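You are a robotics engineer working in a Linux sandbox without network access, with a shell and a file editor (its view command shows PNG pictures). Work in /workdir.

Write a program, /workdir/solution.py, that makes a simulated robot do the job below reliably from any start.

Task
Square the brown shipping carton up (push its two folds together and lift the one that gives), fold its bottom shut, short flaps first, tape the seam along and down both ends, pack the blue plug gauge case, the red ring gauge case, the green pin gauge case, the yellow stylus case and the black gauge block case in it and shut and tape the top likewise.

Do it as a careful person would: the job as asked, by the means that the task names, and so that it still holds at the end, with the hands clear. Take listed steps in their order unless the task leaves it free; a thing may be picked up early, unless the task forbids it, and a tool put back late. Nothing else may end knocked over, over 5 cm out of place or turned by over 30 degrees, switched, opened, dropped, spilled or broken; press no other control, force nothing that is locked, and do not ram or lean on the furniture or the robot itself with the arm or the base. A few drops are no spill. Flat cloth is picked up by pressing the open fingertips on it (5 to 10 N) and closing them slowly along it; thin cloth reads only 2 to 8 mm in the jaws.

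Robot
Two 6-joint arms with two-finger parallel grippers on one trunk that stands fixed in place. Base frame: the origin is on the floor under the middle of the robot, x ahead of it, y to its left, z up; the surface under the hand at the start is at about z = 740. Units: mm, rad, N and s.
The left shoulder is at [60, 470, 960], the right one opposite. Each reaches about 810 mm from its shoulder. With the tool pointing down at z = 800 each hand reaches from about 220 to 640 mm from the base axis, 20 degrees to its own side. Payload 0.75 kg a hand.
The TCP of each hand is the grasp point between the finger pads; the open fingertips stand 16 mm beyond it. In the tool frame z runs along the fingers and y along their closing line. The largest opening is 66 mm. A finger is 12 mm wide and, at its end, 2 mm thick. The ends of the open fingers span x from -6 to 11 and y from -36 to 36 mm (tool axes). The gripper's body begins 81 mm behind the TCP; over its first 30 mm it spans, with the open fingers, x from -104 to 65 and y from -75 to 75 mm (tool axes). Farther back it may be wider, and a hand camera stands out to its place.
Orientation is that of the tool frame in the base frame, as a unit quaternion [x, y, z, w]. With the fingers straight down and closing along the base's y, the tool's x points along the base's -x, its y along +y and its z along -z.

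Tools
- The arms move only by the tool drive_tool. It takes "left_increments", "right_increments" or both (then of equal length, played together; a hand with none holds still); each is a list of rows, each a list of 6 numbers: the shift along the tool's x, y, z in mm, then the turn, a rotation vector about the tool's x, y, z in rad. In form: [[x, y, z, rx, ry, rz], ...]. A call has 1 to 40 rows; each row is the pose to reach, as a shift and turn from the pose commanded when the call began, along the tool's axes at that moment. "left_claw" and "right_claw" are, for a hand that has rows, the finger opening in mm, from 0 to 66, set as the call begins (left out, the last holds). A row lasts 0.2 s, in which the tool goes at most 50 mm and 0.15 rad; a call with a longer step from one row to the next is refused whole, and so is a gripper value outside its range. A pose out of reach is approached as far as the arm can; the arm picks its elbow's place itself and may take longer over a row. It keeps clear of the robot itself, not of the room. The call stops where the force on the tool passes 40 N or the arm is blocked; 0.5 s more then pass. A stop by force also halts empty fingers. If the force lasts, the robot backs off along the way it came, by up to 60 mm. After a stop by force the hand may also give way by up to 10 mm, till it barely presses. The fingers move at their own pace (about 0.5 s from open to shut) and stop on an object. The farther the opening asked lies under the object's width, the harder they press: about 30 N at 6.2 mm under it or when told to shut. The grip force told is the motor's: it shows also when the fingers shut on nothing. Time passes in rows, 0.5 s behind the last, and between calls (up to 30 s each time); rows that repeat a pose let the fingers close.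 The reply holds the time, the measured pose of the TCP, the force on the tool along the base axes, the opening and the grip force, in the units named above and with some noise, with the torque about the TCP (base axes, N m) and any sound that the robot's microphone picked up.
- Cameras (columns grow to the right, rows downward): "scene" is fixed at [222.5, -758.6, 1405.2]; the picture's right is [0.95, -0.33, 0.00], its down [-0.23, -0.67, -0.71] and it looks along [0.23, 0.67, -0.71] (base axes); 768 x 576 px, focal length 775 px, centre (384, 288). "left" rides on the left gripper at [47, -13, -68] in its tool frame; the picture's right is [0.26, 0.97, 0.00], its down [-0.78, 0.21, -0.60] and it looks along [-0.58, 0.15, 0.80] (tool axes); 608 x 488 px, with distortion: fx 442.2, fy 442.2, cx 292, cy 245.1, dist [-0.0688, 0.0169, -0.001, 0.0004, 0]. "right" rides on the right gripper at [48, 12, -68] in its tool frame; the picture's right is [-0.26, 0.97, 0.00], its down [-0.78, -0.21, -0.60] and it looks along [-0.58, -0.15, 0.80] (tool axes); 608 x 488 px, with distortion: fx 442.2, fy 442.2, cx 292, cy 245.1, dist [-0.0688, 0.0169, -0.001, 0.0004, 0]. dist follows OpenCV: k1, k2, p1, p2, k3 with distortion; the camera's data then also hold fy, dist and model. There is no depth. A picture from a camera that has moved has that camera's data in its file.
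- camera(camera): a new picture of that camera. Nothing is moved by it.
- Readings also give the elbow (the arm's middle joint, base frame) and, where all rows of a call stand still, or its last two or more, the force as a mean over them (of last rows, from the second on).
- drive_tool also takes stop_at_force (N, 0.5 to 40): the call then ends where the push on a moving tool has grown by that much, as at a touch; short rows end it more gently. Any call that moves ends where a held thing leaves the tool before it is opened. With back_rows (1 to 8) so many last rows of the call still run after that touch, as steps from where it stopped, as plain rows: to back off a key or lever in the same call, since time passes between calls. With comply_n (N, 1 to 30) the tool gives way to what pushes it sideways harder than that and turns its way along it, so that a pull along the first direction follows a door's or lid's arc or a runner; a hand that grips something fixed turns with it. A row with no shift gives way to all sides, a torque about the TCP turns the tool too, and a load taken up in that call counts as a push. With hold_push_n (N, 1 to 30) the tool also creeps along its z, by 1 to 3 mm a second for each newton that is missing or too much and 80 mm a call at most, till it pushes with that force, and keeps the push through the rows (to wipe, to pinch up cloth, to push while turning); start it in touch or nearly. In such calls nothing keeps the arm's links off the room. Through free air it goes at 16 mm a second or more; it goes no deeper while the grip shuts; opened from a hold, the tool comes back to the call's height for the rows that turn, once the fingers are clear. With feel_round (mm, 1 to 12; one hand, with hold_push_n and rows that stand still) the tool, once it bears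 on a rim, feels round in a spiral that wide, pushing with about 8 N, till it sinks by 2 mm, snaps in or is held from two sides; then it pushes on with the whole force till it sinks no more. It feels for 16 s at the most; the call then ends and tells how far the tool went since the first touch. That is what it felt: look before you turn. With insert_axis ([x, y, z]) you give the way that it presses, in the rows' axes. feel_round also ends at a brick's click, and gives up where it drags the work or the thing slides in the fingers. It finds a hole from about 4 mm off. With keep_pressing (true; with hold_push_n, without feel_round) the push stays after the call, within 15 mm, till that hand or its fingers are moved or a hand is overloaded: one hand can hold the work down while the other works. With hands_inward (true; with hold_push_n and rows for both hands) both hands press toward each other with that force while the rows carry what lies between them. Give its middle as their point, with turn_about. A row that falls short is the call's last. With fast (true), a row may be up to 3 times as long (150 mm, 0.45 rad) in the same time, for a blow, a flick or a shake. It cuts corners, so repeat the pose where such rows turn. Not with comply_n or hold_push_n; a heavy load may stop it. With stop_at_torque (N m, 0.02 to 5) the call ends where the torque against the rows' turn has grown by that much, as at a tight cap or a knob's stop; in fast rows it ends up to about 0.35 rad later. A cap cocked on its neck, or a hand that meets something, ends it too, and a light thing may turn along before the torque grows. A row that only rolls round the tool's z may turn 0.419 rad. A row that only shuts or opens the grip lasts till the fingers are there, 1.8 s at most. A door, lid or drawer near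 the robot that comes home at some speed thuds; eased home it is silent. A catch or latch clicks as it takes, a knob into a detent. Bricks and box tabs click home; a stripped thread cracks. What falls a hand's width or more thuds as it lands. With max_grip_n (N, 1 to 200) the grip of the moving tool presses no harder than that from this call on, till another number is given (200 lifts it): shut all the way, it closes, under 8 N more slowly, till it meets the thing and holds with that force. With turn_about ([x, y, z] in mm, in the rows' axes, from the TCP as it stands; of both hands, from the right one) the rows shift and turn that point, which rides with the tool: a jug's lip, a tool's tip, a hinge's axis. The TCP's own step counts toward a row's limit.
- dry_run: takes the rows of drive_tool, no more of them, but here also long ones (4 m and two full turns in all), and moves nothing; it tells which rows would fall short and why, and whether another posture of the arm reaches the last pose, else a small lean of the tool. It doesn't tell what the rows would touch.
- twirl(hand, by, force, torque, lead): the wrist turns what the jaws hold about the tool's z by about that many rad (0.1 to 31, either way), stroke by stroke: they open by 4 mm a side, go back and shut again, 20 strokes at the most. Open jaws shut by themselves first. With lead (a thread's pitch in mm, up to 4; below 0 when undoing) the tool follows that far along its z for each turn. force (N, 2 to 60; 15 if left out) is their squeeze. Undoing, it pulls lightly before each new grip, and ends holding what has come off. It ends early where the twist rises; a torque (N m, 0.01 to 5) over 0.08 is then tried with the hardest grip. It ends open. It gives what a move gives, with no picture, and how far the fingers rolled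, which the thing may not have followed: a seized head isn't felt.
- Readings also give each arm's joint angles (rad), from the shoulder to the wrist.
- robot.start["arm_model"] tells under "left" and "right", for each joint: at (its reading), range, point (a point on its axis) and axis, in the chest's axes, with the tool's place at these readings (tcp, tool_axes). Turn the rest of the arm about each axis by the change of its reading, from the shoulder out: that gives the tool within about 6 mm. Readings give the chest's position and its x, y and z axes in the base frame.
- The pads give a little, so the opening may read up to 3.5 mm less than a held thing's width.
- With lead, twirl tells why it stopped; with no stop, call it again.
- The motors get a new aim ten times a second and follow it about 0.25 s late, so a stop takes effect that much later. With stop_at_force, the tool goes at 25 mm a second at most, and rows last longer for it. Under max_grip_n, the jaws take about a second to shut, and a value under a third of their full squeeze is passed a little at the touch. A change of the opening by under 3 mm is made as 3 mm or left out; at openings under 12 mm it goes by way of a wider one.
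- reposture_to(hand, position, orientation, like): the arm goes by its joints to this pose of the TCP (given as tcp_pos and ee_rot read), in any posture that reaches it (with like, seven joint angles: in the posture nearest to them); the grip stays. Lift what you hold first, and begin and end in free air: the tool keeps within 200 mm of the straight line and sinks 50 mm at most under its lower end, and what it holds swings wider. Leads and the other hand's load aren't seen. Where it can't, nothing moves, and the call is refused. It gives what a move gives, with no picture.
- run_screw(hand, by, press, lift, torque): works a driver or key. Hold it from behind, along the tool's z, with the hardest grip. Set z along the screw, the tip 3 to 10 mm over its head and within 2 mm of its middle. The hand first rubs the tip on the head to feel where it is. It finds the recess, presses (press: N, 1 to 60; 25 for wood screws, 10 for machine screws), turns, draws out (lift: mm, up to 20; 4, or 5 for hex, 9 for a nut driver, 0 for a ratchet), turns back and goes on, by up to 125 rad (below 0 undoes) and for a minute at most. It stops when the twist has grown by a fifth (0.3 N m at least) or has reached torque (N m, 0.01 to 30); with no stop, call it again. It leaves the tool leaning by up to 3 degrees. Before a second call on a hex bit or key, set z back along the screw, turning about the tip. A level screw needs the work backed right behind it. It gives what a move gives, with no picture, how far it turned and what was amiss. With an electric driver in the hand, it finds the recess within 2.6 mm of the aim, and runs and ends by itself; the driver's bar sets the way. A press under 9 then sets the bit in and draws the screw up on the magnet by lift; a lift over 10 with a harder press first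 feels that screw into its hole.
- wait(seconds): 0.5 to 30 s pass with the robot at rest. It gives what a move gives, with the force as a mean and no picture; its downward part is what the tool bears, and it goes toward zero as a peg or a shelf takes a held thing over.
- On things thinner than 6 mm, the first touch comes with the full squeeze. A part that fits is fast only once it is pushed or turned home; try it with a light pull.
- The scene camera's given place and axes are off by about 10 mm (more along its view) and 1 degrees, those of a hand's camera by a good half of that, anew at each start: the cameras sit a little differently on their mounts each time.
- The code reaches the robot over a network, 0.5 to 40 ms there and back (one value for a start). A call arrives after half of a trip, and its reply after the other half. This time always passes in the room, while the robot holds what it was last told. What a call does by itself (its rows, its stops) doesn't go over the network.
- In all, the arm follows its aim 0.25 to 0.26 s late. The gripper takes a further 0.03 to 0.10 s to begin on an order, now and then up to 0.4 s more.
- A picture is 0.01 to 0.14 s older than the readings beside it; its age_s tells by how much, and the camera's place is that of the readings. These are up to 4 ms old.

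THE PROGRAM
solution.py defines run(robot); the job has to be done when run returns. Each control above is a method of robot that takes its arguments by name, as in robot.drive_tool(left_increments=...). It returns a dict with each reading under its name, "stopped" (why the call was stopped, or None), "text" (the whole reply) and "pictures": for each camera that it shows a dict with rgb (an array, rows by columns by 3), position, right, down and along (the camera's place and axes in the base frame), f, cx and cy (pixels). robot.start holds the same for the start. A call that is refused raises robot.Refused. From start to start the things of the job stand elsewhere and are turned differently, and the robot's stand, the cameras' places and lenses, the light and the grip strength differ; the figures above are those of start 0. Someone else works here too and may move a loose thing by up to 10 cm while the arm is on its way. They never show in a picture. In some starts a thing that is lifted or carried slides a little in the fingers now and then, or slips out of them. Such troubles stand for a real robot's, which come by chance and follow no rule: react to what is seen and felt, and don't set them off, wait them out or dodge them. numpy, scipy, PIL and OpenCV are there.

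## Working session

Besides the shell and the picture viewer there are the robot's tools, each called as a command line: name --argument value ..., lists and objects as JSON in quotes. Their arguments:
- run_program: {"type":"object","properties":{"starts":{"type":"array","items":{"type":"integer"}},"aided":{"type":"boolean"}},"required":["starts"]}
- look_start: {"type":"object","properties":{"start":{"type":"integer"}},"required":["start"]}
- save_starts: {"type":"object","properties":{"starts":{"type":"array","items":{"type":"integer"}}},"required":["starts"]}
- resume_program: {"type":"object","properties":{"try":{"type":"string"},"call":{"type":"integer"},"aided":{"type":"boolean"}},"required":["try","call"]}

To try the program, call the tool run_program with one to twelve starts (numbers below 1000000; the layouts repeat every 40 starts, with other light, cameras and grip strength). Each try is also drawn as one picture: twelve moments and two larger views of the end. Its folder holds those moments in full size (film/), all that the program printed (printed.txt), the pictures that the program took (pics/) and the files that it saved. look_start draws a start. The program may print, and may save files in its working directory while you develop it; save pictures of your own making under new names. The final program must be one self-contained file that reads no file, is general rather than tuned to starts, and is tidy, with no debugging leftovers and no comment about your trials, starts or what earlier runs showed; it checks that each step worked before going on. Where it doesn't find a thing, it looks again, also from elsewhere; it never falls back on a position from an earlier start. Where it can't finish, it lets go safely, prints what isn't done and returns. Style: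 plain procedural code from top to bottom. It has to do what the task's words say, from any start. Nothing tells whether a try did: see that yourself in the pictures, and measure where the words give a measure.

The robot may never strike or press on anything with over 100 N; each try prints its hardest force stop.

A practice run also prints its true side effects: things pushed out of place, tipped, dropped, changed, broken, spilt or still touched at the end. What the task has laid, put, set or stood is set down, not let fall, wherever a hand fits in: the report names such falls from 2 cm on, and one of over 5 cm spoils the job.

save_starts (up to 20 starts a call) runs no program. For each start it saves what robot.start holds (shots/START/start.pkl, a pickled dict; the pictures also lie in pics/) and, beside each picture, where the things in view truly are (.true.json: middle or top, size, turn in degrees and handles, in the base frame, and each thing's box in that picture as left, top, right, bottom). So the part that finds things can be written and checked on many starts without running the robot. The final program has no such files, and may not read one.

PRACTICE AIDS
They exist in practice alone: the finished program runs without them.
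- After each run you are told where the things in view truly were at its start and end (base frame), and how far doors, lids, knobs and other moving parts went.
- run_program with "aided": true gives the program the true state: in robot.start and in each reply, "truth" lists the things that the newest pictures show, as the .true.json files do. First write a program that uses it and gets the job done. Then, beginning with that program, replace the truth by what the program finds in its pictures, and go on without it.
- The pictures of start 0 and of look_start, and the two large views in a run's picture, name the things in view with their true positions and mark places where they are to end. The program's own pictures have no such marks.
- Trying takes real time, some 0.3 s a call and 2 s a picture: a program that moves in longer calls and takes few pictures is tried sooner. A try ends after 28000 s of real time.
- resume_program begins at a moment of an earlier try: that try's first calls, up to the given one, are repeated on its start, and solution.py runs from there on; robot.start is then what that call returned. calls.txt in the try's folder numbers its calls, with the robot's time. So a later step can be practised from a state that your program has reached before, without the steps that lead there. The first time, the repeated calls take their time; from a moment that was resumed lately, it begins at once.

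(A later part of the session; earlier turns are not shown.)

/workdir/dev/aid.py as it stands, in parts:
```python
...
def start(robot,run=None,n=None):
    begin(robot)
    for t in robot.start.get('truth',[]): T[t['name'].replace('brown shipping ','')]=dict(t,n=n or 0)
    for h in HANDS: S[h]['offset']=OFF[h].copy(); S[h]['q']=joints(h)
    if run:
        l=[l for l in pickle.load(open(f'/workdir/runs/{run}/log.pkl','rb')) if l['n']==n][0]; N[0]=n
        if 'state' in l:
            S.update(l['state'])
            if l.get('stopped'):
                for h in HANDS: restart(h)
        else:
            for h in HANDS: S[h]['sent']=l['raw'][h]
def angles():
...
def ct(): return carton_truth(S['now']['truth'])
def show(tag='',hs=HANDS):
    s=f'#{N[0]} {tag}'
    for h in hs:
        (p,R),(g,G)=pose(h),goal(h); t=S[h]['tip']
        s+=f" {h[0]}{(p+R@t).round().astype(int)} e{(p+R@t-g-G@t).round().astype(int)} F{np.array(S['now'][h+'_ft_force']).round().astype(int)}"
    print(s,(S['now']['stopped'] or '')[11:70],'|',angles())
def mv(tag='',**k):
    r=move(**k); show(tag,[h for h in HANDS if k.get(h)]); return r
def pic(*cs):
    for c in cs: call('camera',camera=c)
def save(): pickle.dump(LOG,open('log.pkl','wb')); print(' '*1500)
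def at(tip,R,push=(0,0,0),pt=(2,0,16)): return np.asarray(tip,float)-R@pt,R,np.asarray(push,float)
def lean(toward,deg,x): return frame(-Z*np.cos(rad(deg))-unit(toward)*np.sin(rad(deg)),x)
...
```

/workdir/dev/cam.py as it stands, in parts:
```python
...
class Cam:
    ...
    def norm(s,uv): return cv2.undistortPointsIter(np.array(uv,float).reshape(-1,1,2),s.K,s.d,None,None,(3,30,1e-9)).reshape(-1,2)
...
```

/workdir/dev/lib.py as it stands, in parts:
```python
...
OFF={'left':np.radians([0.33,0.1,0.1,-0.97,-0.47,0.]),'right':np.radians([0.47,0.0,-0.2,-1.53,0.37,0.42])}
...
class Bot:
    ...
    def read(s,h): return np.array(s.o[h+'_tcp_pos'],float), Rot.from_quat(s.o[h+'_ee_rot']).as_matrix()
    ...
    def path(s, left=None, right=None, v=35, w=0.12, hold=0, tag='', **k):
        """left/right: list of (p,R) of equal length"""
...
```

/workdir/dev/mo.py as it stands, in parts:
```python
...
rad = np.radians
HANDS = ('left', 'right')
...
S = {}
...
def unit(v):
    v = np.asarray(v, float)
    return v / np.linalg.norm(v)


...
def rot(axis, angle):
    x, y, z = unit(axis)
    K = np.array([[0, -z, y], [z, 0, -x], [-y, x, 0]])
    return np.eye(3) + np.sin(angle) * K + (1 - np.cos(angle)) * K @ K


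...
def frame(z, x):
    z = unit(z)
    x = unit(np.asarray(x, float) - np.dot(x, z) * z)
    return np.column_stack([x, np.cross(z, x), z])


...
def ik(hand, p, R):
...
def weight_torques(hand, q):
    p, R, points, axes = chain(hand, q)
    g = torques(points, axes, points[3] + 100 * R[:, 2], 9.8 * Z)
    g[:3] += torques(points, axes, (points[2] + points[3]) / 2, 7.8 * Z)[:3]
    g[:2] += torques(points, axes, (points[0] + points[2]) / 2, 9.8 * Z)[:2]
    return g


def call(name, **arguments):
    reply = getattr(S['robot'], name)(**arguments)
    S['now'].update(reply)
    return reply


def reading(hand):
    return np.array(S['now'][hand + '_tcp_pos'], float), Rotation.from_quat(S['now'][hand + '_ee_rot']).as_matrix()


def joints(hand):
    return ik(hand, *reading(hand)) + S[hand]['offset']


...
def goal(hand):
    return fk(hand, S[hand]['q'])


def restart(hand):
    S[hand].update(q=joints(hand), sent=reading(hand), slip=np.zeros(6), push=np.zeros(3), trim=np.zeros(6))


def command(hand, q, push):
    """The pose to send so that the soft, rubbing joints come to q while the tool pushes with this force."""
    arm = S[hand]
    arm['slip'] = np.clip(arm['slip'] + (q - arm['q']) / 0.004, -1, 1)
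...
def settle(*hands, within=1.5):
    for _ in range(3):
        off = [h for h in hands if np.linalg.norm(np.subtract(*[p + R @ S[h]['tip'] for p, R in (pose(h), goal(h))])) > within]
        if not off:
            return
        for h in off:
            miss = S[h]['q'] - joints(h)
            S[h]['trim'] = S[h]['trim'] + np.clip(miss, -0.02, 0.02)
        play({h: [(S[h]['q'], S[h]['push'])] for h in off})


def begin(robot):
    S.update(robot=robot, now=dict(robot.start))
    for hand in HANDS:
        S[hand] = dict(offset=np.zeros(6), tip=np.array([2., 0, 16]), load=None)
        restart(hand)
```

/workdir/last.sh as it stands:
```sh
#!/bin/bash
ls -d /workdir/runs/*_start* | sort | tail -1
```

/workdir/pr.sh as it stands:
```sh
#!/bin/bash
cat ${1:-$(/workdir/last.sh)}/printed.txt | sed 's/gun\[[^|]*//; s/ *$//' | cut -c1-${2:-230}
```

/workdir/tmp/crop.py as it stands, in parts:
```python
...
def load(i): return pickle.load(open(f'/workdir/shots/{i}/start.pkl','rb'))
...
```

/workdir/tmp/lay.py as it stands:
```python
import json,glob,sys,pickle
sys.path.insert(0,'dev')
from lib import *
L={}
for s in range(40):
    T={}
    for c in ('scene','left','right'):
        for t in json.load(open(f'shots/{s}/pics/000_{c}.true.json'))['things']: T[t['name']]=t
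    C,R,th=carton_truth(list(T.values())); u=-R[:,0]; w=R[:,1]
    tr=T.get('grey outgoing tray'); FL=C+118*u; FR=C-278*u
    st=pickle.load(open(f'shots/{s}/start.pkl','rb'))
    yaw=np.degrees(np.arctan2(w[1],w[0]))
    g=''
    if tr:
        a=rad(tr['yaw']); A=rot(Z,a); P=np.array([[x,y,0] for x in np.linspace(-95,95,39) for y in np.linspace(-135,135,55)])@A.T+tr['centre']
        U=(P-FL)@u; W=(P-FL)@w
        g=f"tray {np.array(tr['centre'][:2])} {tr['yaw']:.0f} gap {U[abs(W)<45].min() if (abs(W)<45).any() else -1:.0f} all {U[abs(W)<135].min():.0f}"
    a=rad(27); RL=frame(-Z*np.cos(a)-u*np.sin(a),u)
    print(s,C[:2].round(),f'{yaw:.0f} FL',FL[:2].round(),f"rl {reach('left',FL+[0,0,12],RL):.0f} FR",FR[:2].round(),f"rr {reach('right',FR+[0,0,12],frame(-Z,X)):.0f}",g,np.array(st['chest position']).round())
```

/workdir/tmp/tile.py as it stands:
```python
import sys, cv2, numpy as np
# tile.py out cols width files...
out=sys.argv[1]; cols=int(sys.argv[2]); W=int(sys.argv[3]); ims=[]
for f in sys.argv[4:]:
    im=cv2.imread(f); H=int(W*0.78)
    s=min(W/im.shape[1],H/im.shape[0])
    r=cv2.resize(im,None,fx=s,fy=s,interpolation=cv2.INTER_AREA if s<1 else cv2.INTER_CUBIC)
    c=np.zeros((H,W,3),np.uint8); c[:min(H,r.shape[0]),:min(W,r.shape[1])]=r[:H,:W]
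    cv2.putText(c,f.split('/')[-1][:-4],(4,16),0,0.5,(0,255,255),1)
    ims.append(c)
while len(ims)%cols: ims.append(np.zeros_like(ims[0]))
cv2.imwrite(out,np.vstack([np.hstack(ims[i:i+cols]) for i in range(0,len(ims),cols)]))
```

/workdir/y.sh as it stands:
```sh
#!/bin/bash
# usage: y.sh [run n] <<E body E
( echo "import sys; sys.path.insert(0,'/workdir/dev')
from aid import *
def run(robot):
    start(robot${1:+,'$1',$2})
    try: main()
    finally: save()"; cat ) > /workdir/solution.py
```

```bash
cd /workdir; cat tmp/stiff3.py; python3 tmp/stiff3.py; cat runs/022_start38/solution.py 2>/dev/null | tail -30; ls runs/022_start38
```

```text
import sys,pickle,glob
sys.path.insert(0,'dev')
from lib import *
np.set_printoptions(precision=4)
exec(open('tmp/stiff2.py').read().split('import cv2')[0].split("precision=4)")[1])
import cv2
img=np.full((520,1560,3),255,np.uint8); D={h:[] for h in HANDS}
for r in sorted(glob.glob('runs/0*')):
    if int(r[5:8])<13: continue
    L=pickle.load(open(r+'/log.pkl','rb'))
    for h in HANDS:
        qp=None; sg=np.zeros(6)
        for l in L[1:]:
            if h+'_joint angles' not in l or not l.get('raw'): continue
            q=np.delete(np.array(l[h+'_joint angles']),2)
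            qc=near(h,*l['raw'][h],q); qm=near(h,np.array(l[h+'_tcp_pos']),Rot.from_quat(l[h+'_ee_rot']).as_matrix(),q)
            if qp is not None and not l['stopped'] and qc is not None and qm is not None and np.abs(qc-qm).max()<0.1 and np.abs(q-qp).max()>0.002:
                sg=np.where(np.abs(q-qp)>0.002,np.sign(q-qp),0)
                F=np.array(l[h+'_ft_force'])
                if np.linalg.norm(F)>11:
                    D[h].append(np.r_[qc-qm,-jac(h,q).T@np.r_[F,l[h+'_moment']],sg,grav(h,q),-jac(h,q).T@np.r_[F,0,0,0]])
            qp=q
for row,h in enumerate(HANDS):
    d=np.array(D[h]); print(h,len(d))
    for j in range(6):
        e=d[:,j]; t=d[:,6+j]; s=d[:,12+j]; g=d[:,18+j]
        e=e-[0,0.0028,0.001,0.007,0.004,0][j]*g-[0,-0.002,-0.002,0,0,0][j]
        A=np.c_[t,s,np.ones(len(e))]; k=np.linalg.lstsq(A,e,rcond=None)[0]
        print(j,k,'K',1/k[0],'res',np.std(e-A@k))
        st=np.abs(t).max()*1.1
        cv2.line(img,(j*260,row*260+130),(j*260+250,row*260+130),(200,200,200));cv2.line(img,(j*260+130,row*260),(j*260+130,row*260+250),(200,200,200))
        cv2.putText(img,f'{st:.1f}',(j*260+5,row*260+15),0,.45,(0,0,0))
        for a,b,cc in zip(t,e,s): cv2.circle(img,(int(j*260+130+120*a/st),int(row*260+130-120*b/0.07)),2,(255,0,0) if cc>0 else (0,0,255) if cc<0 else (0,160,0),-1)
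cv2.imwrite('tmp/a.png',img)
left 75
0 [0.0056 0.001  0.0012] K 177.69074474079235 res 0.003697364555903964
1 [0.0037 0.0111 0.0274] K 272.08867930201404 res 0.008020994268800534
2 [0.0018 0.0038 0.0082] K 563.2553948551301 res 0.005227033160108149
3 [0.014  0.0045 0.0004] K 71.67868112955111 res 0.0050737841806083326
4 [ 0.0044  0.0026 -0.0036] K 228.99691840769265 res 0.005749334138905529
5 [ 0.0641  0.0027 -0.0034] K 15.608999078847209 res 0.006147931496878119
right 86
0 [ 0.0062  0.0033 -0.0013] K 161.6166570260959 res 0.004049091581170471
1 [0.0055 0.0132 0.0137] K 181.64005167786974 res 0.009251286106042755
2 [0.0031 0.0013 0.0013] K 322.88087484695626 res 0.0037019426792427603
3 [ 0.0106  0.0016 -0.0106] K 94.09343117677024 res 0.011666105685392034
4 [ 0.0032  0.0054 -0.0029] K 314.2175858949648 res 0.00553930410892693
5 [0.0535 0.0037 0.0081] K 18.700372467094237 res 0.010461160125269467
def run(robot):
    b=Bot(robot)
    try: main(b)
    finally: b.save(); print(' '*1500)
def main(b):
    import lib
    lib.OFF['left'][:]=0; lib.OFF['right'][:]=0
    for h in HANDS: b.cmd[h]=b.read(h)
    rng=np.random.default_rng(0); b.quiet=True
    b.path(left=[([400,300,1000],frame(-Z,-X))],right=[([400,-300,1000],frame(-Z,-X))])
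    for k in range(14):
        Q={}
        for h in HANDS:
            s=SIDE[h]
            while True:
                p=np.array([rng.uniform(300,520),-s*rng.uniform(150,450),rng.uniform(930,1150)])
                R=mat(rng.normal(size=3)*0.5)@frame(-Z,-X); q=ik(h,p,R)
                if q is None or reach(h,p,R)>560 or np.any(q<LIM[:,0]+.35) or np.any(q>LIM[:,1]-.35) or q[4]<0.6 or abs(q[3])>1.5: continue
                Q[h]=q; break
        for h in HANDS: b.post(h,*fk(h,Q[h]),Q[h])
        for i in range(8):
            for h in HANDS: Q[h]=Q[h]+rng.choice([-1,1],6)*rng.uniform(0.04,0.08,6)*[1,1,1,1.5,1.5,1.5]-(b.q(h)-Q[h])*0
            try: b.path(**{h:[fk(h,Q[h])] for h in HANDS},v=15,w=0.05,hold=int(k%2)*3)
            except Exception as e: print(e); break
    b.path(left=[([400,380,1000],frame(-Z,-X))],right=[([400,-300,1000],frame(-Z,-X))],left_claw=0,right_claw=0)
    for pl,pr in (([400,380],[410,-260]),([550,400],[330,-150])):
        b.path(left=[([*pl,790],frame(-Z,-X))],right=[([*pr,800],frame(-Z,-X))])
        b.path(left=[([*pl,750],frame(-Z,-X))],right=[([*pr,760],frame(-Z,-X))],v=10)
        for d in ([0,0,-8],[0,0,-8],[0,0,-6],[5,0,0],[-10,0,0],[5,5,0],[0,-10,0],[0,5,8],[0,0,8],[0,0,8],[0,0,60]):
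            b.path(**{h:[(b.cmd[h][0]+d,b.cmd[h][1])] for h in HANDS},v=10,hold=2)
calls.txt
film
film.png
log.pkl
pics
printed.txt
solution.py
```

```bash
cd /workdir; cat > tmp/j2.py <<'E'
import sys,pickle,glob; sys.path.insert(0,'/workdir/dev')
import numpy as np, cv2
from mo import *
np.set_printoptions(precision=1, suppress=True, linewidth=220)
rows=[]
for r in sorted(glob.glob('runs/0*')):
    try: L=pickle.load(open(r+'/log.pkl','rb'))
    except: continue
    if int(r[5:8])<13: continue
    for h in HANDS:
        qp=None; cp=None
        for l in L:
            if h+'_tcp_pos' not in l: continue
            sent=l['state'][h]['sent'] if 'state' in l else (l.get('raw') or {}).get(h)
            if sent is None: continue
            qr=ik(h,np.array(l[h+'_tcp_pos']),Rotation.from_quat(l[h+'_ee_rot']).as_matrix()); qc=ik(h,*sent)
            F=np.linalg.norm(l[h+'_ft_force'])
            if qp is not None and not l['stopped'] and np.abs(qc-qr).max()<0.06 and F<9 and np.abs(qc-cp).max()>0.005:
                rows.append((int(r[5:8]),h=='right',*(qc-qr),*(qr-qp),*weight_torques(h,qr),*qr,l['time_s']))
            qp,cp=qr,qc
D=np.array(rows); print(D.shape); np.save('tmp/jd.npy',D)
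img=np.full((700,1500,3),255,np.uint8)
for hh in (0,1):
  for k,(j,xs,x0,x1) in enumerate([(1,14+1,-11,-3),(1,20+1,-0.5,1.2),(2,14+2,-6,0),(0,20,-1,1.5)]):
    for d in D[D[:,1]==hh]:
        if abs(d[8+j])<0.01: continue
        c=(255,0,0) if d[8+j]>0 else (0,0,255)
        cv2.circle(img,(int(k*375+(d[xs]-x0)/(x1-x0)*360),int(hh*350+175-d[2+j]*3500)),3 if d[0]!=22 else 1,c,-1)
    cv2.line(img,(k*375,hh*350+175),(k*375+360,hh*350+175),(0,0,0))
    cv2.line(img,(k*375,hh*350+175+70),(k*375+360,hh*350+175+70),(200,200,200))
cv2.imwrite('tmp/a.png',img)
E
python3 tmp/j2.py
```

```text
(670, 27)
```

View /workdir/tmp/a.png

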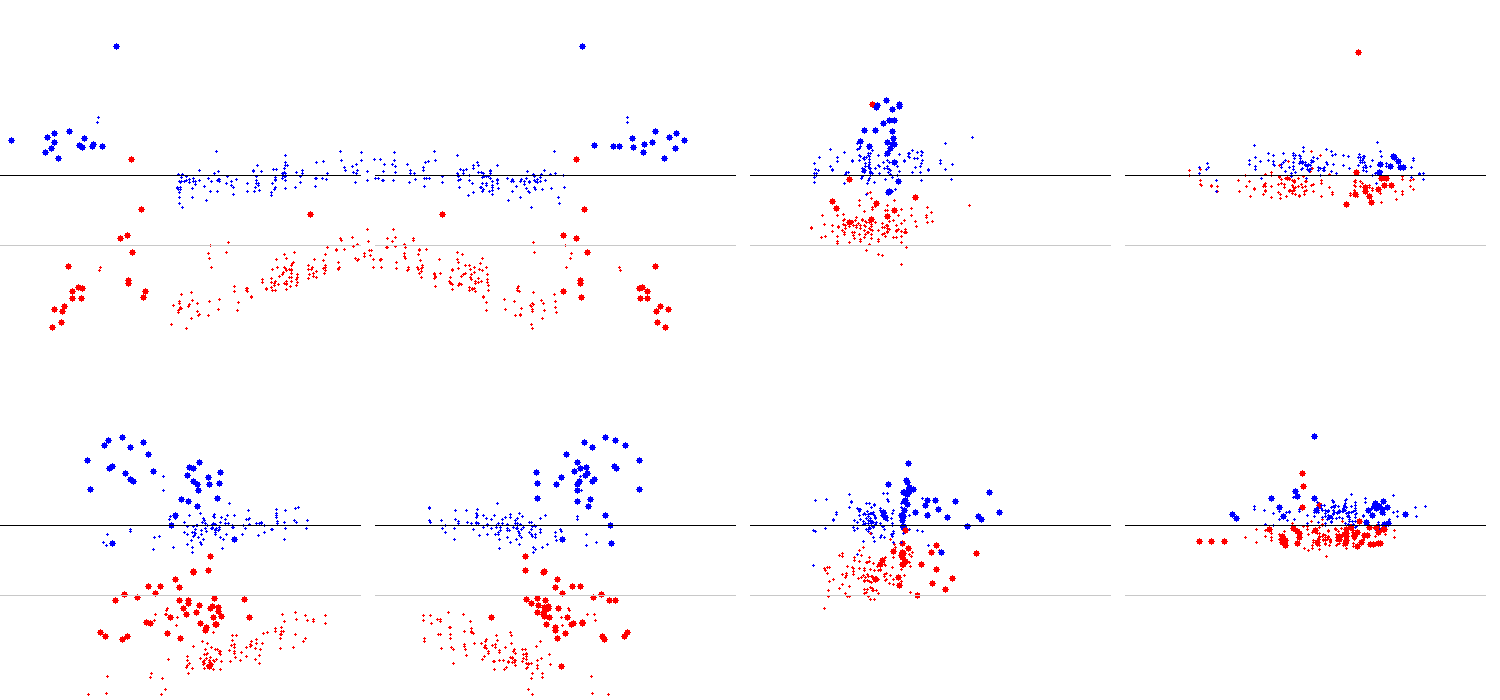

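```bash
cd /workdir; python3 - <<'E'
import re
s=open('dev/mo.py').read()
s=s.replace('''def restart(hand):
    S[hand].update(q=joints(hand), sent=reading(hand), slip=np.zeros(6), push=np.zeros(3), trim=np.zeros(6))
''','''def restart(hand):
    """Commands the arm to stay where it is, so that its commanded pose is known again."""
    S[hand].update(q=joints(hand), slip=np.zeros(6), trim=np.zeros(6))
    p, R = S[hand]['sent'] = command(hand, S[hand]['q'], np.zeros(3))
    call('reposture_to', hand=hand, position=p.tolist(), orientation=Rotation.from_matrix(R).as_quat().tolist(),
         like=list(S['now'][hand + '_joint angles']))
''')
s=s.replace('''load=None)
        restart(hand)''','''load=None)''')
open('dev/mo.py','w').write(s)
s=open('dev/aid.py').read()
s=s.replace('''    for h in HANDS: S[h]['offset']=OFF[h].copy(); S[h]['q']=joints(h)
''','''    for h in HANDS: S[h]['offset']=OFF[h].copy()
    if not run:
        for h in HANDS: restart(h)
''')
s=s.replace('''            if l.get('stopped'):
                for h in HANDS: restart(h)
        else:
            for h in HANDS: S[h]['sent']=l['raw'][h]''','''        if 'state' not in l or l.get('stopped'):
            for h in HANDS: restart(h)''')
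s+='''def cframe():
    """middle, u (leftwards), w (away), carton axes"""
    C,R,th=ct(); u=-R[:,0].copy(); u[2]=0; u=unit(u)
    if u[1]<0: u=-u
    return C+80*R[:,2],u,np.cross(u,Z),R
'''
open('dev/aid.py','w').write(s)
E
./y.sh 021_start38 44 <<'E'
def main():
    mv(right=[(goal('right')[0]+[0,-60,60],goal('right')[1])])
    pic('scene')
    M,u,w,_=cframe()
    G=M.copy()
    RL=lean(u,45,-u)
    def hands(out,ang=0,g=G,f=0):
        p=rad(35)*np.cos(rad(ang))
        R=rot(u,rad(ang))@frame(u*np.cos(p)-Z*np.sin(p),-Z)
        return dict(left=[at(g+u*(118.5+out),RL,-f*u,(-3,0,16))],right=[at(g-u*(118.5+out),R,f*u,(3-6*np.cos(rad(ang)),0,16))])
    for a in (0,45,90): print([ (ik(h,*v[0][:2]),v[0][1][:,2]) for h,v in hands(0,a).items()])
    mv(**hands(40,0,G+Z*130),by_joints=True,left_claw=0,right_claw=30)
    mv(**hands(12)); settle(*HANDS); show()
    mv(**hands(0,f=16),speed=6,hold=1)
    pic('scene')
    G2=G+u*110
    for a,z in [(0,30),(0,50),(30,80),(60,80),(90,80),(90,60)]:
        g=G2+Z*z if z>30 or a else G+Z*z
        mv(str(a),**hands(0,a,g,16),speed=12,turn=0.08)
    pic('scene')
    g=G2.copy(); g[2]=740+131-2
    mv(**hands(0,90,g,16),speed=6,hold=1)
    mv(**hands(25,90,g),speed=10,hold=1)
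    pic('scene')
E
```

```text
(no output)
```

resume_program --try "runs/021_start38" --call 44 --aided true

```text
start 38: the program ran to its end; ended at 84 s after 21 calls; force stops 0; side effects: none; picture: runs/025_start38/film.png
truly, at the start (base frame, mm): brown shipping carton middle [410.0, -100.0, 742.0], turned -90.0 degrees; blue plug gauge case middle [492.0, 206.0, 758.0], turned -90.0 degrees; brown shipping carton inside top [365.0, -100.0, 823.0], turned -90.0 degrees; red ring gauge case middle [512.0, 120.0, 759.0], turned -90.0 degrees; green pin gauge case middle [350.0, 120.0, 760.0], turned -90.0 degrees; yellow stylus case middle [365.0, 206.0, 757.0], turned -90.0 degrees; black gauge block case middle [430.0, 120.0, 758.0], turned -90.0 degrees; grey outgoing tray middle [430.0, 160.0, 748.0], turned -90.0 degrees; brown shipping carton left bottom flap middle [323.0, -65.0, 748.0], turned to 0.0 degrees (shut 90.0, open 0.0); brown shipping carton front bottom flap middle [319.0, -100.0, 742.0], turned to 0.0 degrees (shut 90.0, open 0.0); brown shipping carton left wall middle [410.0, -65.0, 748.0], turned to 2.0 degrees (shut 90.0, open 0.0); brown shipping carton back bottom flap middle [319.0, -260.0, 751.0], turned to 0.0 degrees (shut 90.0, open 0.0); brown shipping carton back wall middle [410.0, -260.0, 751.0], turned to 178.0 degrees (shut 90.0, open 0.0); brown shipping carton right bottom flap middle [323.0, -295.0, 745.0], turned to -0.0 degrees (shut 90.0, open 0.0); brown shipping carton left top flap middle [497.0, -65.0, 748.0], turned to 0.0 degrees (shut 90.0, open 0.0); brown shipping carton front top flap middle [501.0, -100.0, 742.0], turned to 0.0 degrees (shut 90.0, open 0.0)
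truly, at the end (base frame, mm): brown shipping carton middle [406.0, -54.0, 742.0], turned -91.0 degrees; blue plug gauge case middle [492.0, 206.0, 758.0], turned -90.0 degrees; brown shipping carton inside top [361.0, -53.0, 823.0], turned -91.0 degrees; red ring gauge case middle [512.0, 120.0, 759.0], turned -90.0 degrees; green pin gauge case middle [350.0, 120.0, 760.0], turned -90.0 degrees; yellow stylus case middle [365.0, 206.0, 757.0], turned -90.0 degrees; black gauge block case middle [430.0, 120.0, 758.0], turned -90.0 degrees; brown shipping carton left wall middle [407.0, 20.0, 812.0], turned to 57.6 degrees (shut 90.0, open 0.0); brown shipping carton right wall middle [402.0, -213.0, 810.0], turned to 57.6 degrees (shut 90.0, open 0.0); brown shipping carton left top flap middle [494.0, 18.0, 812.0], turned to 0.6 degrees (shut 90.0, open 0.0); brown shipping carton left bottom flap middle [320.0, 22.0, 812.0], turned to -0.0 degrees (shut 90.0, open 0.0); brown shipping carton right top flap middle [490.0, -214.0, 810.0], turned to 0.9 degrees (shut 90.0, open 0.0); brown shipping carton right bottom flap middle [315.0, -211.0, 810.0], turned to 0.3 degrees (shut 90.0, open 0.0); brown shipping carton back wall middle [404.0, -139.0, 881.0], turned to 122.4 degrees (shut 90.0, open 0.0); brown shipping carton back top flap middle [495.0, -141.0, 881.0], turned to -0.7 degrees (shut 90.0, open 0.0); brown shipping carton back bottom flap middle [313.0, -138.0, 881.0], turned to 0.0 degrees (shut 90.0, open 0.0)
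truly, parts that move: brown shipping carton left bottom flap turns from 90 (shut) to 0 (open) degrees: 0 at the start, 0 to 0 on the way, -0 at the end; brown shipping carton front bottom flap turns from 90 (shut) to 0 (open) degrees: 0 at the start, 0 to 1.1 on the way, 0.9 at the end; brown shipping carton left wall turns from 90 (shut) to 0 (open) degrees: 2 at the start, 2 to 94.5 on the way, 57.6 at the end; brown shipping carton back bottom flap turns from 90 (shut) to 0 (open) degrees: 0 at the start, 0 to 0 on the way, 0 at the end; brown shipping carton back wall turns from 90 (shut) to 0 (open) degrees: 178 at the start, 85.5 to 178 on the way, 122.4 at the end; brown shipping carton right bottom flap turns from 90 (shut) to 0 (open) degrees: -0 at the start, -0 to 0.3 on the way, 0.3 at the end; brown shipping carton left top flap turns from 90 (shut) to 0 (open) degrees: 0 at the start, 0 to 0.6 on the way, 0.6 at the end; brown shipping carton front top flap turns from 90 (shut) to 0 (open) degrees: 0 at the start, 0 to 0.9 on the way, 0.9 at the end
140  875] e[-19 -12  18] F[-1  4 -3] r[ 410 -353  853] e[-1 12  3] F[ 3 -2 -5]  | LW=54 M[ 407 -187  852] r[-10   5   5]
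#57 0 l[397 -30 894] e[-14 -12  17] F[ 5 -6 -1] r[ 411 -241  876] e[ 0 13  7] F[-1 -1 -5]  | LW=56 M[411 -66 844] r[-11   0   2]
#58 30 l[397 -29 922] e[-14 -11  14] F[ 0  1 -4] r[ 410 -240  908] e[ 1 14  8] F[-6  0  1]  | LW=73 M[405 -69 824] r[ 0  0 -2]
#59 60 l[397 -29 923] e[-14 -11  16] F[ 0  0 -4] r[ 409 -241  908] e[ 0 11  6] F[1 1 2]  | LW=73 M[405 -69 824] r[ 0  0 -2]
#60 90 l[397 -30 925] e[-14 -12  17] F[ 1  0 -3] r[ 410 -242  905] e[-2 10  2] F[ 4  0 -5]  | LW=73 M[405 -69 824] r[ 0  0 -2]
#61 90 l[397 -30 902] e[-14 -12  15] F[ 1 -2  3] r[ 410 -242  887] e[-2 10  3] F[-5  0  2]  | LW=71 M[405 -69 824] r[ 0  0 -2]
#63  l[397 -30 889] e[-14 -12  17] F[ 2 -2  4] r[ 413 -242  872] e[1 9 3] F[-4 -1  4]  | LW=60 M[405 -56 824] r[ 0  0 -1]
#64  l[409  10 879] e[-2  3  6] F[ 6 -5 -2] r[ 418 -278  871] e[ 6 -1  2] F[-2  1  3]  | LW=58 M[406 -54 824] r[ 0  0 -1]
```

```bash
cd /workdir; ./pr.sh | head -12
```

```text
#47  r[ 412 -318  996] e[ 1  0 -2] F[-1  1 -4]  | LW=90 M[ 411 -243  824] r[0 0 0]
[(array([0.9, 1. , 0.9, 0.7, 0.7, 2. ]), array([-0. , -0.7, -0.7])), (array([-0.2,  0.5,  2.1,  1.1,  1.2, -2.5]), array([ 0. ,  0.8, -0.6]))]
[(array([0.9, 1. , 0.9, 0.7, 0.7, 2. ]), array([-0. , -0.7, -0.7])), (array([-0.2,  0.8,  1.8,  1. ,  1.6, -1.8]), array([-0.3,  0.9, -0.3]))]
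[(array([0.9, 1. , 0.9, 0.7, 0.7, 2. ]), array([-0. , -0.7, -0.7])), (array([-0.3,  0.9,  1.9,  1.3,  1.7, -1.2]), array([0., 1., 0.]))]
#49  l[410 -88 955] e[-1  0 -2] F[-7  7 -2] r[ 410 -404  949] e[-1  0 -1] F[ 1 -1  2]  | LW=90 M[ 411 -243  824] r[0 0 0]
#50  l[ 411 -116  824] e[ 0  0 -3] F[-5  8  2] r[ 409 -376  821] e[-2  0  2] F[ 2 -1  2]  | LW=90 M[ 411 -243  824] r[0 0 0]
#53  l[ 411 -116  822] e[ 1  0 -5] F[ 5 -6 -2] r[ 411 -376  818] e[ 1  1 -1] F[-4  2  1]  | LW=90 M[ 411 -243  824] r[0 0 0]
#54  l[ 393 -139  842] e[-18 -11  15] F[-6 10  1] r[ 411 -354  820] e[ 0 11  1] F[ 6 -3 -4]  | LW=54 M[ 408 -196  840] r[-8  0  2]
#56 0 l[ 392 -140  875] e[-19 -12  18] F[-1  4 -3] r[ 410 -353  853] e[-1 12  3] F[ 3 -2 -5]  | LW=54 M[ 407 -187  852] r[-10   5   5]
#57 0 l[397 -30 894] e[-14 -12  17] F[ 5 -6 -1] r[ 411 -241  876] e[ 0 13  7] F[-1 -1 -5]  | LW=56 M[411 -66 844] r[-11   0   2]
#58 30 l[397 -29 922] e[-14 -11  14] F[ 0  1 -4] r[ 410 -240  908] e[ 1 14  8] F[-6  0  1]  | LW=73 M[405 -69 824] r[ 0  0 -2]
#59 60 l[397 -29 923] e[-14 -11  16] F[ 0  0 -4] r[ 409 -241  908] e[ 0 11  6] F[1 1 2]  | LW=73 M[405 -69 824] r[ 0  0 -2]
```

```bash
cd /workdir; python3 tmp/lay.py | cut -c1-150
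```

```text
0 [ 390. -152.] 2 FL [387. -34.] rl 526 FR [ 398. -430.] rr 340 tray [365.  80.] -91 gap 17 all 13 [ -0.  -0. 960.]
1 [510. -50.] 0 FL [510.  68.] rl 548 FR [ 510. -328.] rr 472 tray [530. 210.] -90 gap 47 all 47 [ -0.   0. 960.]
2 [509.  -1.] -16 FL [541. 113.] rl 574 FR [ 434. -268.] rr 425 tray [412. 254.] 91 gap 37 all 11 [  0.  -0. 960.]
3 [ 438. -116.] -3 FL [444.   2.] rl 542 FR [ 424. -393.] rr 372 tray [398. 173.] -5 gap 30 all 30 [  0.   0. 960.]
4 [ 499. -171.] 18 FL [462. -59.] rl 581 FR [ 586. -436.] rr 527 tray [488. 119.] -89 gap 74 all 46 [  0.   0. 960.]
5 [ 453. -106.] -16 FL [485.   7.] rl 586 FR [ 379. -374.] rr 333 tray [480. 160.] -90 gap 48 all 23 [ -0.  -0. 960.]
6 [ 394. -172.] -8 FL [410. -56.] rl 568 FR [ 354. -448.] rr 295 tray [412. 112.] -105 gap 63 all 56 [  0.   0. 960.]
7 [ 500. -200.] 10 FL [478. -84.] rl 615 FR [ 550. -473.] rr 490 tray [525.  62.] -85 gap 42 all 34 [  0.  -0. 960.]
8 [340. -30.] 7 FL [326.  87.] rl 389 FR [ 374. -306.] rr 354 tray [349. 260.] -109 gap 64 all 25 [ -0.   0. 960.]
9 [477. -90.] -20 FL [518.  21.] rl 609 FR [ 383. -351.] rr 344 tray [398. 213.] -4 gap -1 all 12 [  0.  -0. 960.]
10 [ 360. -222.] -4 FL [ 369. -105.] rl 579 FR [ 339. -500.] rr 280 tray [331.  49.] -81 gap 54 all 33 [  0.  -0. 960.]
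11 [ 384. -158.] 2 FL [380. -40.] rl 526 FR [ 394. -436.] rr 336 tray [379. 116.] -82 gap 56 all 47 [  0.  -0. 960.]
12 [ 456. -151.] 11 FL [434. -35.] rl 549 FR [ 508. -424.] rr 450 tray [465. 104.] -82 gap 37 all 32 [ -0.  -0. 960.]
13 [ 488. -206.] -30 FL [ 547. -104.] rl 728 FR [ 350. -447.] rr 291 tray [485.  67.] -92 gap 61 all 12 [  0.   0. 960.]
14 [ 465. -141.] 3 FL [458. -24.] rl 564 FR [ 480. -419.] rr 424 tray [476. 116.] -88 gap 43 all 41 [ -0.  -0. 960.]
15 [ 429. -239.] -11 FL [ 451. -123.] rl 649 FR [ 376. -512.] rr 319 tray [371.  74.] -178 gap 57 all 35 [ -0.   0. 960.]
16 [ 496. -158.] -18 FL [534. -46.] rl 662 FR [ 409. -422.] rr 352 tray [483. 105.] -91 gap 44 all 16 [  0.   0. 960.]
17 [ 380. -134.] 6 FL [368. -16.] rl 497 FR [ 408. -410.] rr 353  [ -0.   0. 960.]
18 [ 476. -214.] -12 FL [501. -99.] rl 665 FR [ 418. -486.] rr 359 tray [478.  54.] -96 gap 50 all 41 [ -0.  -0. 960.]
19 [ 416. -144.] 15 FL [386. -30.] rl 512 FR [ 487. -413.] rr 431 tray [419. 155.] -82 gap 79 all 69 [  0.  -0. 960.]
20 [ 453. -209.] -7 FL [467. -91.] rl 630 FR [ 421. -485.] rr 362 tray [419.  51.] -90 gap 43 all 32 [  0.   0. 960.]
21 [ 354. -210.] 8 FL [337. -93.] rl 543 FR [ 391. -486.] rr 332 tray [362.  73.] -77 gap 58 all 55 [  0.  -0. 960.]
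22 [ 456. -132.] 18 FL [419. -20.] rl 522 FR [ 544. -395.] rr 490 tray [541. 168.] -4 gap 47 all 11 [  0.   0. 960.]
23 [ 447. -195.] -3 FL [454. -77.] rl 607 FR [ 432. -473.] rr 372  [  0.   0. 960.]
24 [404. -80.] -7 FL [419.  37.] rl 506 FR [ 368. -356.] rr 329 tray [370. 169.] -88 gap 32 all 17 [ -0.   0. 960.]
25 [ 345. -146.] -7 FL [360. -29.] rl 515 FR [ 311. -422.] rr 255 tray [380. 110.] -90 gap 39 all 29 [ -0.  -0. 960.]
26 [ 339. -165.] 14 FL [310. -51.] rl 490 FR [ 408. -435.] rr 350 tray [385. 119.] -84 gap 61 all 48 [ -0.  -0. 960.]
27 [314.  -8.] -23 FL [359. 100.] rl 441 FR [ 205. -264.] rr 252 tray [330. 260.] -90 gap 52 all 15 [  0.   0. 960.]
28 [ 460. -100.] -0 FL [460.  18.] rl 540 FR [ 460. -378.] rr 410 tray [480. 160.] -90 gap 47 all 47 [  0.   0. 960.]
29 [ 369. -149.] -24 FL [417. -41.] rl 583 FR [ 254. -402.] rr 206 tray [380. 110.] -90 gap 42 all 1 [  0.   0. 960.]
30 [360. -50.] 0 FL [360.  68.] rl 433 FR [ 360. -328.] rr 332 tray [339. 221.] -95 gap 52 all 47 [  0.   0. 960.]
31 [423. -91.] -2 FL [428.  27.] rl 513 FR [ 412. -369.] rr 366 tray [367. 154.] 84 gap 23 all 21 [ -0.  -0. 960.]
32 [ 337. -165.] 4 FL [329. -48.] rl 503 FR [ 354. -443.] rr 295 tray [375. 119.] -94 gap 69 all 57 [ -0.  -0. 960.]
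33 [ 442. -114.] 11 FL [419.   1.] rl 511 FR [ 495. -387.] rr 443 tray [395. 165.] -90 gap 61 all 46 [ -0.   0. 960.]
34 [408.  -5.] -10 FL [429. 111.] rl 471 FR [ 359. -278.] rr 355  [  0.  -0. 960.]
35 [446. -66.] 3 FL [439.  52.] rl 498 FR [ 463. -343.] rr 422 tray [480. 210.] -90 gap 60 all 55 [  0.  -0. 960.]
36 [ 409. -158.] 1 FL [408. -40.] rl 545 FR [ 413. -436.] rr 354 tray [431. 114.] -90 gap 59 all 57 [  0.   0. 960.]
37 [439. -66.] -2 FL [442.  52.] rl 506 FR [ 432. -344.] rr 393 tray [384. 183.] 95 gap 36 all 26 [  0.  -0. 960.]
38 [ 410. -100.] -0 FL [410.  18.] rl 504 FR [ 410. -378.] rr 362 tray [430. 160.] -90 gap 47 all 47 [ -0.   0. 960.]
39 [ 410. -100.] 0 FL [410.  18.] rl 504 FR [ 410. -378.] rr 362 tray [430. 160.] -90 gap 47 all 47 [ -0.   0. 960.]
```

```bash
cd /workdir; python3 tmp/tile.py tmp/a.png 3 512 $(for s in 27 13 15 29 26 7; do ls shots/$s/pics/*scene.png | head -1; done)
```

```text
(no output)
```

View /workdir/tmp/a.png

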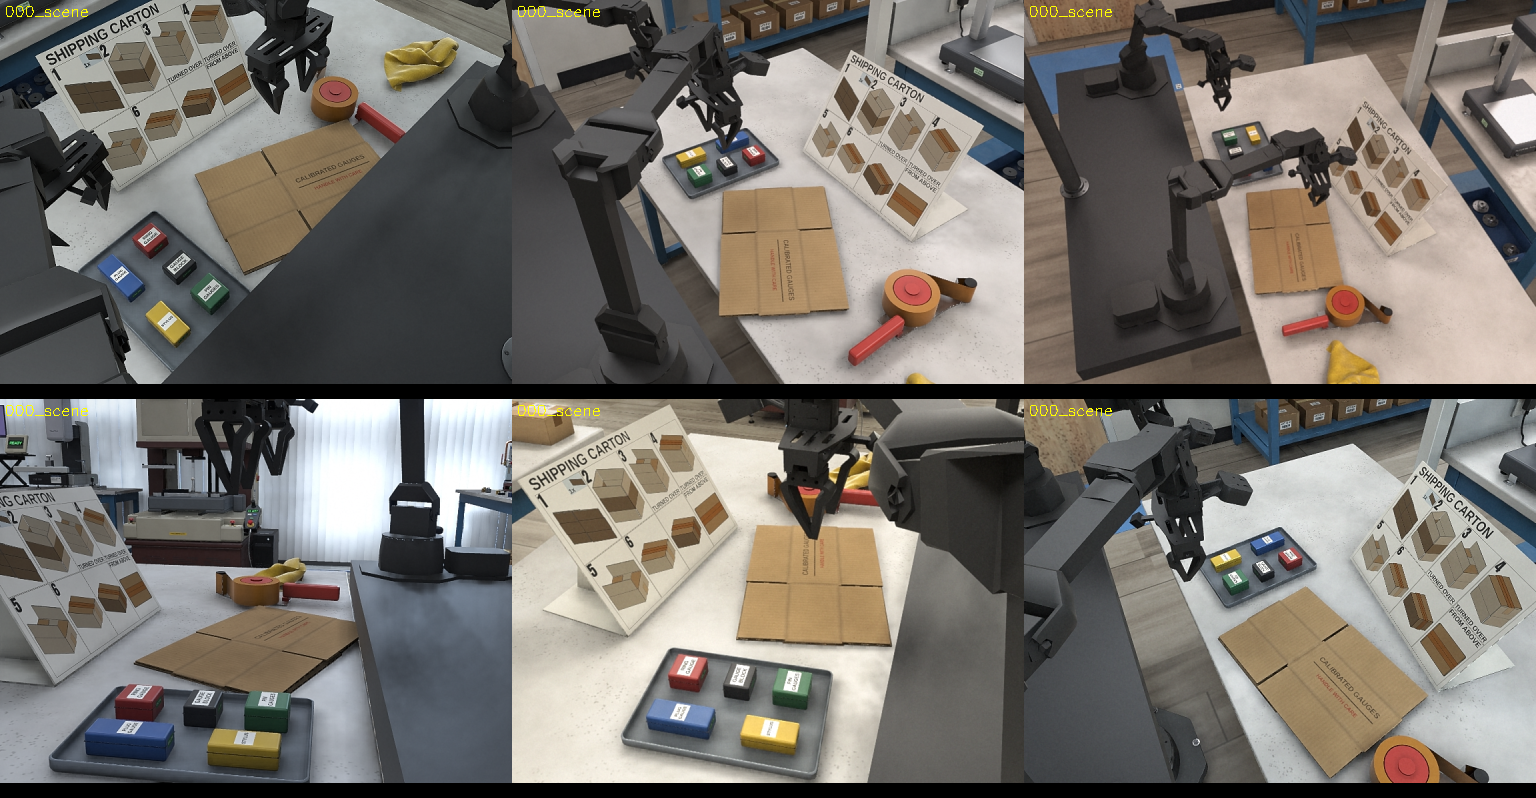

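```bash
cd /workdir; python3 - <<'E'
s=open('dev/mo.py').read()
s=s.replace('''            S[h]['trim'] = S[h]['trim'] + np.clip(miss, -0.02, 0.02)
''','''            short = miss * S[h]['slip'] > 0
            S[h]['trim'] = S[h]['trim'] + np.clip(miss, -0.02, 0.02) * np.where(short, 1, 0.5)
            S[h]['slip'] = np.where(np.abs(miss) > 0.002, np.sign(miss), S[h]['slip'])
''')
open('dev/mo.py','w').write(s)
E
./y.sh 021_start38 44 <<'E'
def main():
    mv(right=[(goal('right')[0]+[0,-60,60],goal('right')[1])])
    pic('scene')
    M,u,w,_=cframe()
    def pinch(M,ang,bend,back=0):
        T=rot(u,rad(ang)); B=rot(u,rad(ang+bend))
        z=B@w
        return M+T@(-50.5*w+81.7*Z)-z*(35+back),frame(z,-u)
    def low(ang): return 740+130.5*np.sin(rad(ang))+83.5*np.cos(rad(ang))
    for a in (0,45,90):
        p,R=pinch(M,a,20*(1-a/90)); print(ik('right',p,R),ik('right',p,R@rot(Z,np.pi)))
    mv(right=[(pinch(M,0,20,90)[0]+Z*60,pinch(M,0,20)[1])],by_joints=True,right_claw=60)
    mv(right=[pinch(M,0,20,90),pinch(M,0,20)],speed=15)
    pic('scene')
    mv(right=[pinch(M,0,20)],right_claw=0,hold=4); print(S['now']['right_gripper_width'])
    for a in (15,30,50,70,90):
        m=M+u*150*a/90-w*10*a/90; m[2]=low(a)
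        mv(str(a),right=[pinch(m,a,20*(1-a/90))],speed=10,turn=0.07)
    pic('scene')
    mv(right=[goal('right')],right_claw=30,hold=3)
    mv(right=[pinch(m,90,0,100)])
    pic('scene')
E
```

```text
(no output)
```

resume_program --try "runs/021_start38" --call 44 --aided true

```text
start 38: the program crashed; ended at 78 s after 15 calls; force stops 0; side effects: none; picture: runs/026_start38/film.png
truly, at the start (base frame, mm): brown shipping carton middle [410.0, -100.0, 742.0], turned -90.0 degrees; blue plug gauge case middle [492.0, 206.0, 758.0], turned -90.0 degrees; brown shipping carton inside top [365.0, -100.0, 823.0], turned -90.0 degrees; red ring gauge case middle [512.0, 120.0, 759.0], turned -90.0 degrees; green pin gauge case middle [350.0, 120.0, 760.0], turned -90.0 degrees; yellow stylus case middle [365.0, 206.0, 757.0], turned -90.0 degrees; black gauge block case middle [430.0, 120.0, 758.0], turned -90.0 degrees; grey outgoing tray middle [430.0, 160.0, 748.0], turned -90.0 degrees; brown shipping carton left bottom flap middle [323.0, -65.0, 748.0], turned to 0.0 degrees (shut 90.0, open 0.0); brown shipping carton front bottom flap middle [319.0, -100.0, 742.0], turned to 0.0 degrees (shut 90.0, open 0.0); brown shipping carton left wall middle [410.0, -65.0, 748.0], turned to 2.0 degrees (shut 90.0, open 0.0); brown shipping carton back bottom flap middle [319.0, -260.0, 751.0], turned to 0.0 degrees (shut 90.0, open 0.0); brown shipping carton back wall middle [410.0, -260.0, 751.0], turned to 178.0 degrees (shut 90.0, open 0.0); brown shipping carton right bottom flap middle [323.0, -295.0, 745.0], turned to -0.0 degrees (shut 90.0, open 0.0); brown shipping carton left top flap middle [497.0, -65.0, 748.0], turned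 to 0.0 degrees (shut 90.0, open 0.0); brown shipping carton front top flap middle [501.0, -100.0, 742.0], turned to 0.0 degrees (shut 90.0, open 0.0)
truly, at the end (base frame, mm): brown shipping carton middle [319.0, -100.0, 871.0], turned -89.0 degrees; brown shipping carton inside top [401.0, -98.0, 916.0], turned -89.0 degrees; green pin gauge case middle [350.0, 120.0, 760.0], turned -90.0 degrees; yellow stylus case middle [365.0, 206.0, 757.0], turned -90.0 degrees; brown shipping carton back bottom flap middle [482.0, -97.0, 963.0], turned to 1.0 degrees (shut 90.0, open 0.0); brown shipping carton left wall middle [399.0, 19.0, 871.0], turned to 89.8 degrees (shut 90.0, open 0.0); brown shipping carton back wall middle [483.0, -97.0, 871.0], turned to 90.2 degrees (shut 90.0, open 0.0); brown shipping carton left top flap middle [399.0, 18.0, 784.0], turned to 0.6 degrees (shut 90.0, open 0.0); brown shipping carton left bottom flap middle [399.0, 19.0, 959.0], turned to -0.0 degrees (shut 90.0, open 0.0); grey outgoing tray middle [430.0, 160.0, 748.0], turned -90.0 degrees; brown shipping carton right bottom flap middle [403.0, -215.0, 959.0], turned to 0.3 degrees (shut 90.0, open 0.0); brown shipping carton front bottom flap middle [320.0, -100.0, 963.0], turned to 1.0 degrees (shut 90.0, open 0.0); brown shipping carton right wall middle [403.0, -215.0, 871.0], turned to 89.8 degrees (shut 90.0, open 0.0); brown shipping carton back top flap middle [482.0, -97.0, 780.0], turned to 0.7 degrees (shut 90.0, open 0.0); brown shipping carton front top flap middle [320.0, -100.0, 780.0], turned to 1.5 degrees (shut 90.0, open 0.0); brown shipping carton right top flap middle [403.0, -215.0, 784.0], turned to 0.7 degrees (shut 90.0, open 0.0)
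truly, parts that move: brown shipping carton left bottom flap turns from 90 (shut) to 0 (open) degrees: 0 at the start, 0 to 0 on the way, -0 at the end; brown shipping carton front bottom flap turns from 90 (shut) to 0 (open) degrees: 0 at the start, 0 to 1.1 on the way, 1 at the end; brown shipping carton left wall turns from 90 (shut) to 0 (open) degrees: 2 at the start, 2 to 98.8 on the way, 89.8 at the end; brown shipping carton back bottom flap turns from 90 (shut) to 0 (open) degrees: 0 at the start, -13.2 to 1 on the way, 1 at the end; brown shipping carton back wall turns from 90 (shut) to 0 (open) degrees: 178 at the start, 81.2 to 178 on the way, 90.2 at the end; brown shipping carton right bottom flap turns from 90 (shut) to 0 (open) degrees: -0 at the start, -0 to 0.3 on the way, 0.3 at the end; brown shipping carton left top flap turns from 90 (shut) to 0 (open) degrees: 0 at the start, 0 to 0.6 on the way, 0.6 at the end; brown shipping carton front top flap turns from 90 (shut) to 0 (open) degrees: 0 at the start, 0 to 1.5 on the way, 1.5 at the end
] F[-6 -5 -3]  | LW=99 M[ 403 -153  890] r[  0 -17   1]
#57 90 r[485 -98 945] e[ 2 -3  5] F[-10  -9   3]  | LW=90 M[403 -98 872] r[0 1 1]
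#59  r[485 -98 945] e[ 2 -3  5] F[-4 -3 -2]  | LW=90 M[401 -98 871] r[0 0 1]
                                                                                                                                                                                                                                                                                                                                                                                                                                                                                                                                                                                                                                                                                                                                                                                                                                                                                                                                                                                                                                                                                                                                                                                                                                                                                                                                                                                                                                                                                                                                                            
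Traceback (most recent call last):
  File "solution.py", line 5, in run
    try: main()
         ~~~~^^
  File "solution.py", line 27, in main
    mv(right=[pinch(m,90,0,100)])
    ~~^^^^^^^^^^^^^^^^^^^^^^^^^^^
  File "/workdir/dev/aid.py", line 47, in mv
    r=move(**k); show(tag,[h for h in HANDS if k.get(h)]); return r
  File "/workdir/dev/mo.py", line 181, in move
    raise Trouble(f'the {h} arm cannot go there {Q.min(0).round(2)} {Q.max(0).round(2)}')
mo.Trouble: the right arm cannot go there [ 0.7  0.9  0.2 -0.   1.8 -0.8] [ 0.7  1.   0.5 -0.   2.  -0.8]
```

```bash
cd /workdir; ./pr.sh | head -12; python3 tmp/tile.py tmp/a.png 2 640 $(./last.sh)/pics/*scene.png
```

```text
#47  r[ 412 -318  996] e[ 1  1 -2] F[-1  1 -4]  | LW=90 M[ 411 -243  824] r[0 0 0]
[ 1.2  0.1  2.5 -1.7  1.1  1. ] [ 1.2  0.1  2.5 -1.7  1.1 -2.1]
[ 0.8  0.   2.1 -0.7  0.7 -0.4] [ 0.8  0.   2.1 -0.7  0.7  2.8]
[ 0.5  0.5  1.3 -0.   1.3 -1.1] [ 0.5  0.5  1.3 -0.   1.3  2.1]
#49  r[ 258 -246 1000] e[ 0 -1 -2] F[ 0  5 -2]  | LW=90 M[ 411 -243  824] r[0 0 0]
#50  r[ 341 -246  911] e[-2 -1 -1] F[-1 -4  2]  | LW=90 M[ 411 -243  824] r[0 0 0]
#52  r[ 343 -244  912] e[1 1 0] F[-1 -3  4]  | BBF=-13 LW=90 M[ 414 -242  824] r[0 1 0]
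3.5
#53 15 r[ 365 -219  957] e[0 1 0] F[ 0  1 -4]  | BBF=-9 LW=91 M[ 410 -221  853] r[ 0 17  0]
#54 30 r[ 390 -195  987] e[-1  0  0] F[-2 -5  0]  | BBF=-8 LW=92 M[ 407 -200  876] r[ 0 32  0]
#55 50 r[ 424 -162 1000] e[-1  0 -1] F[-4 -5 -2]  | BBF=-4 LW=95 M[ 402 -176  892] r[  0 -37   0]
#56 70 r[ 457 -129  984] e[-1 -1 -1] F[-6 -5 -3]  | LW=99 M[ 403 -153  890] r[  0 -17   1]
```

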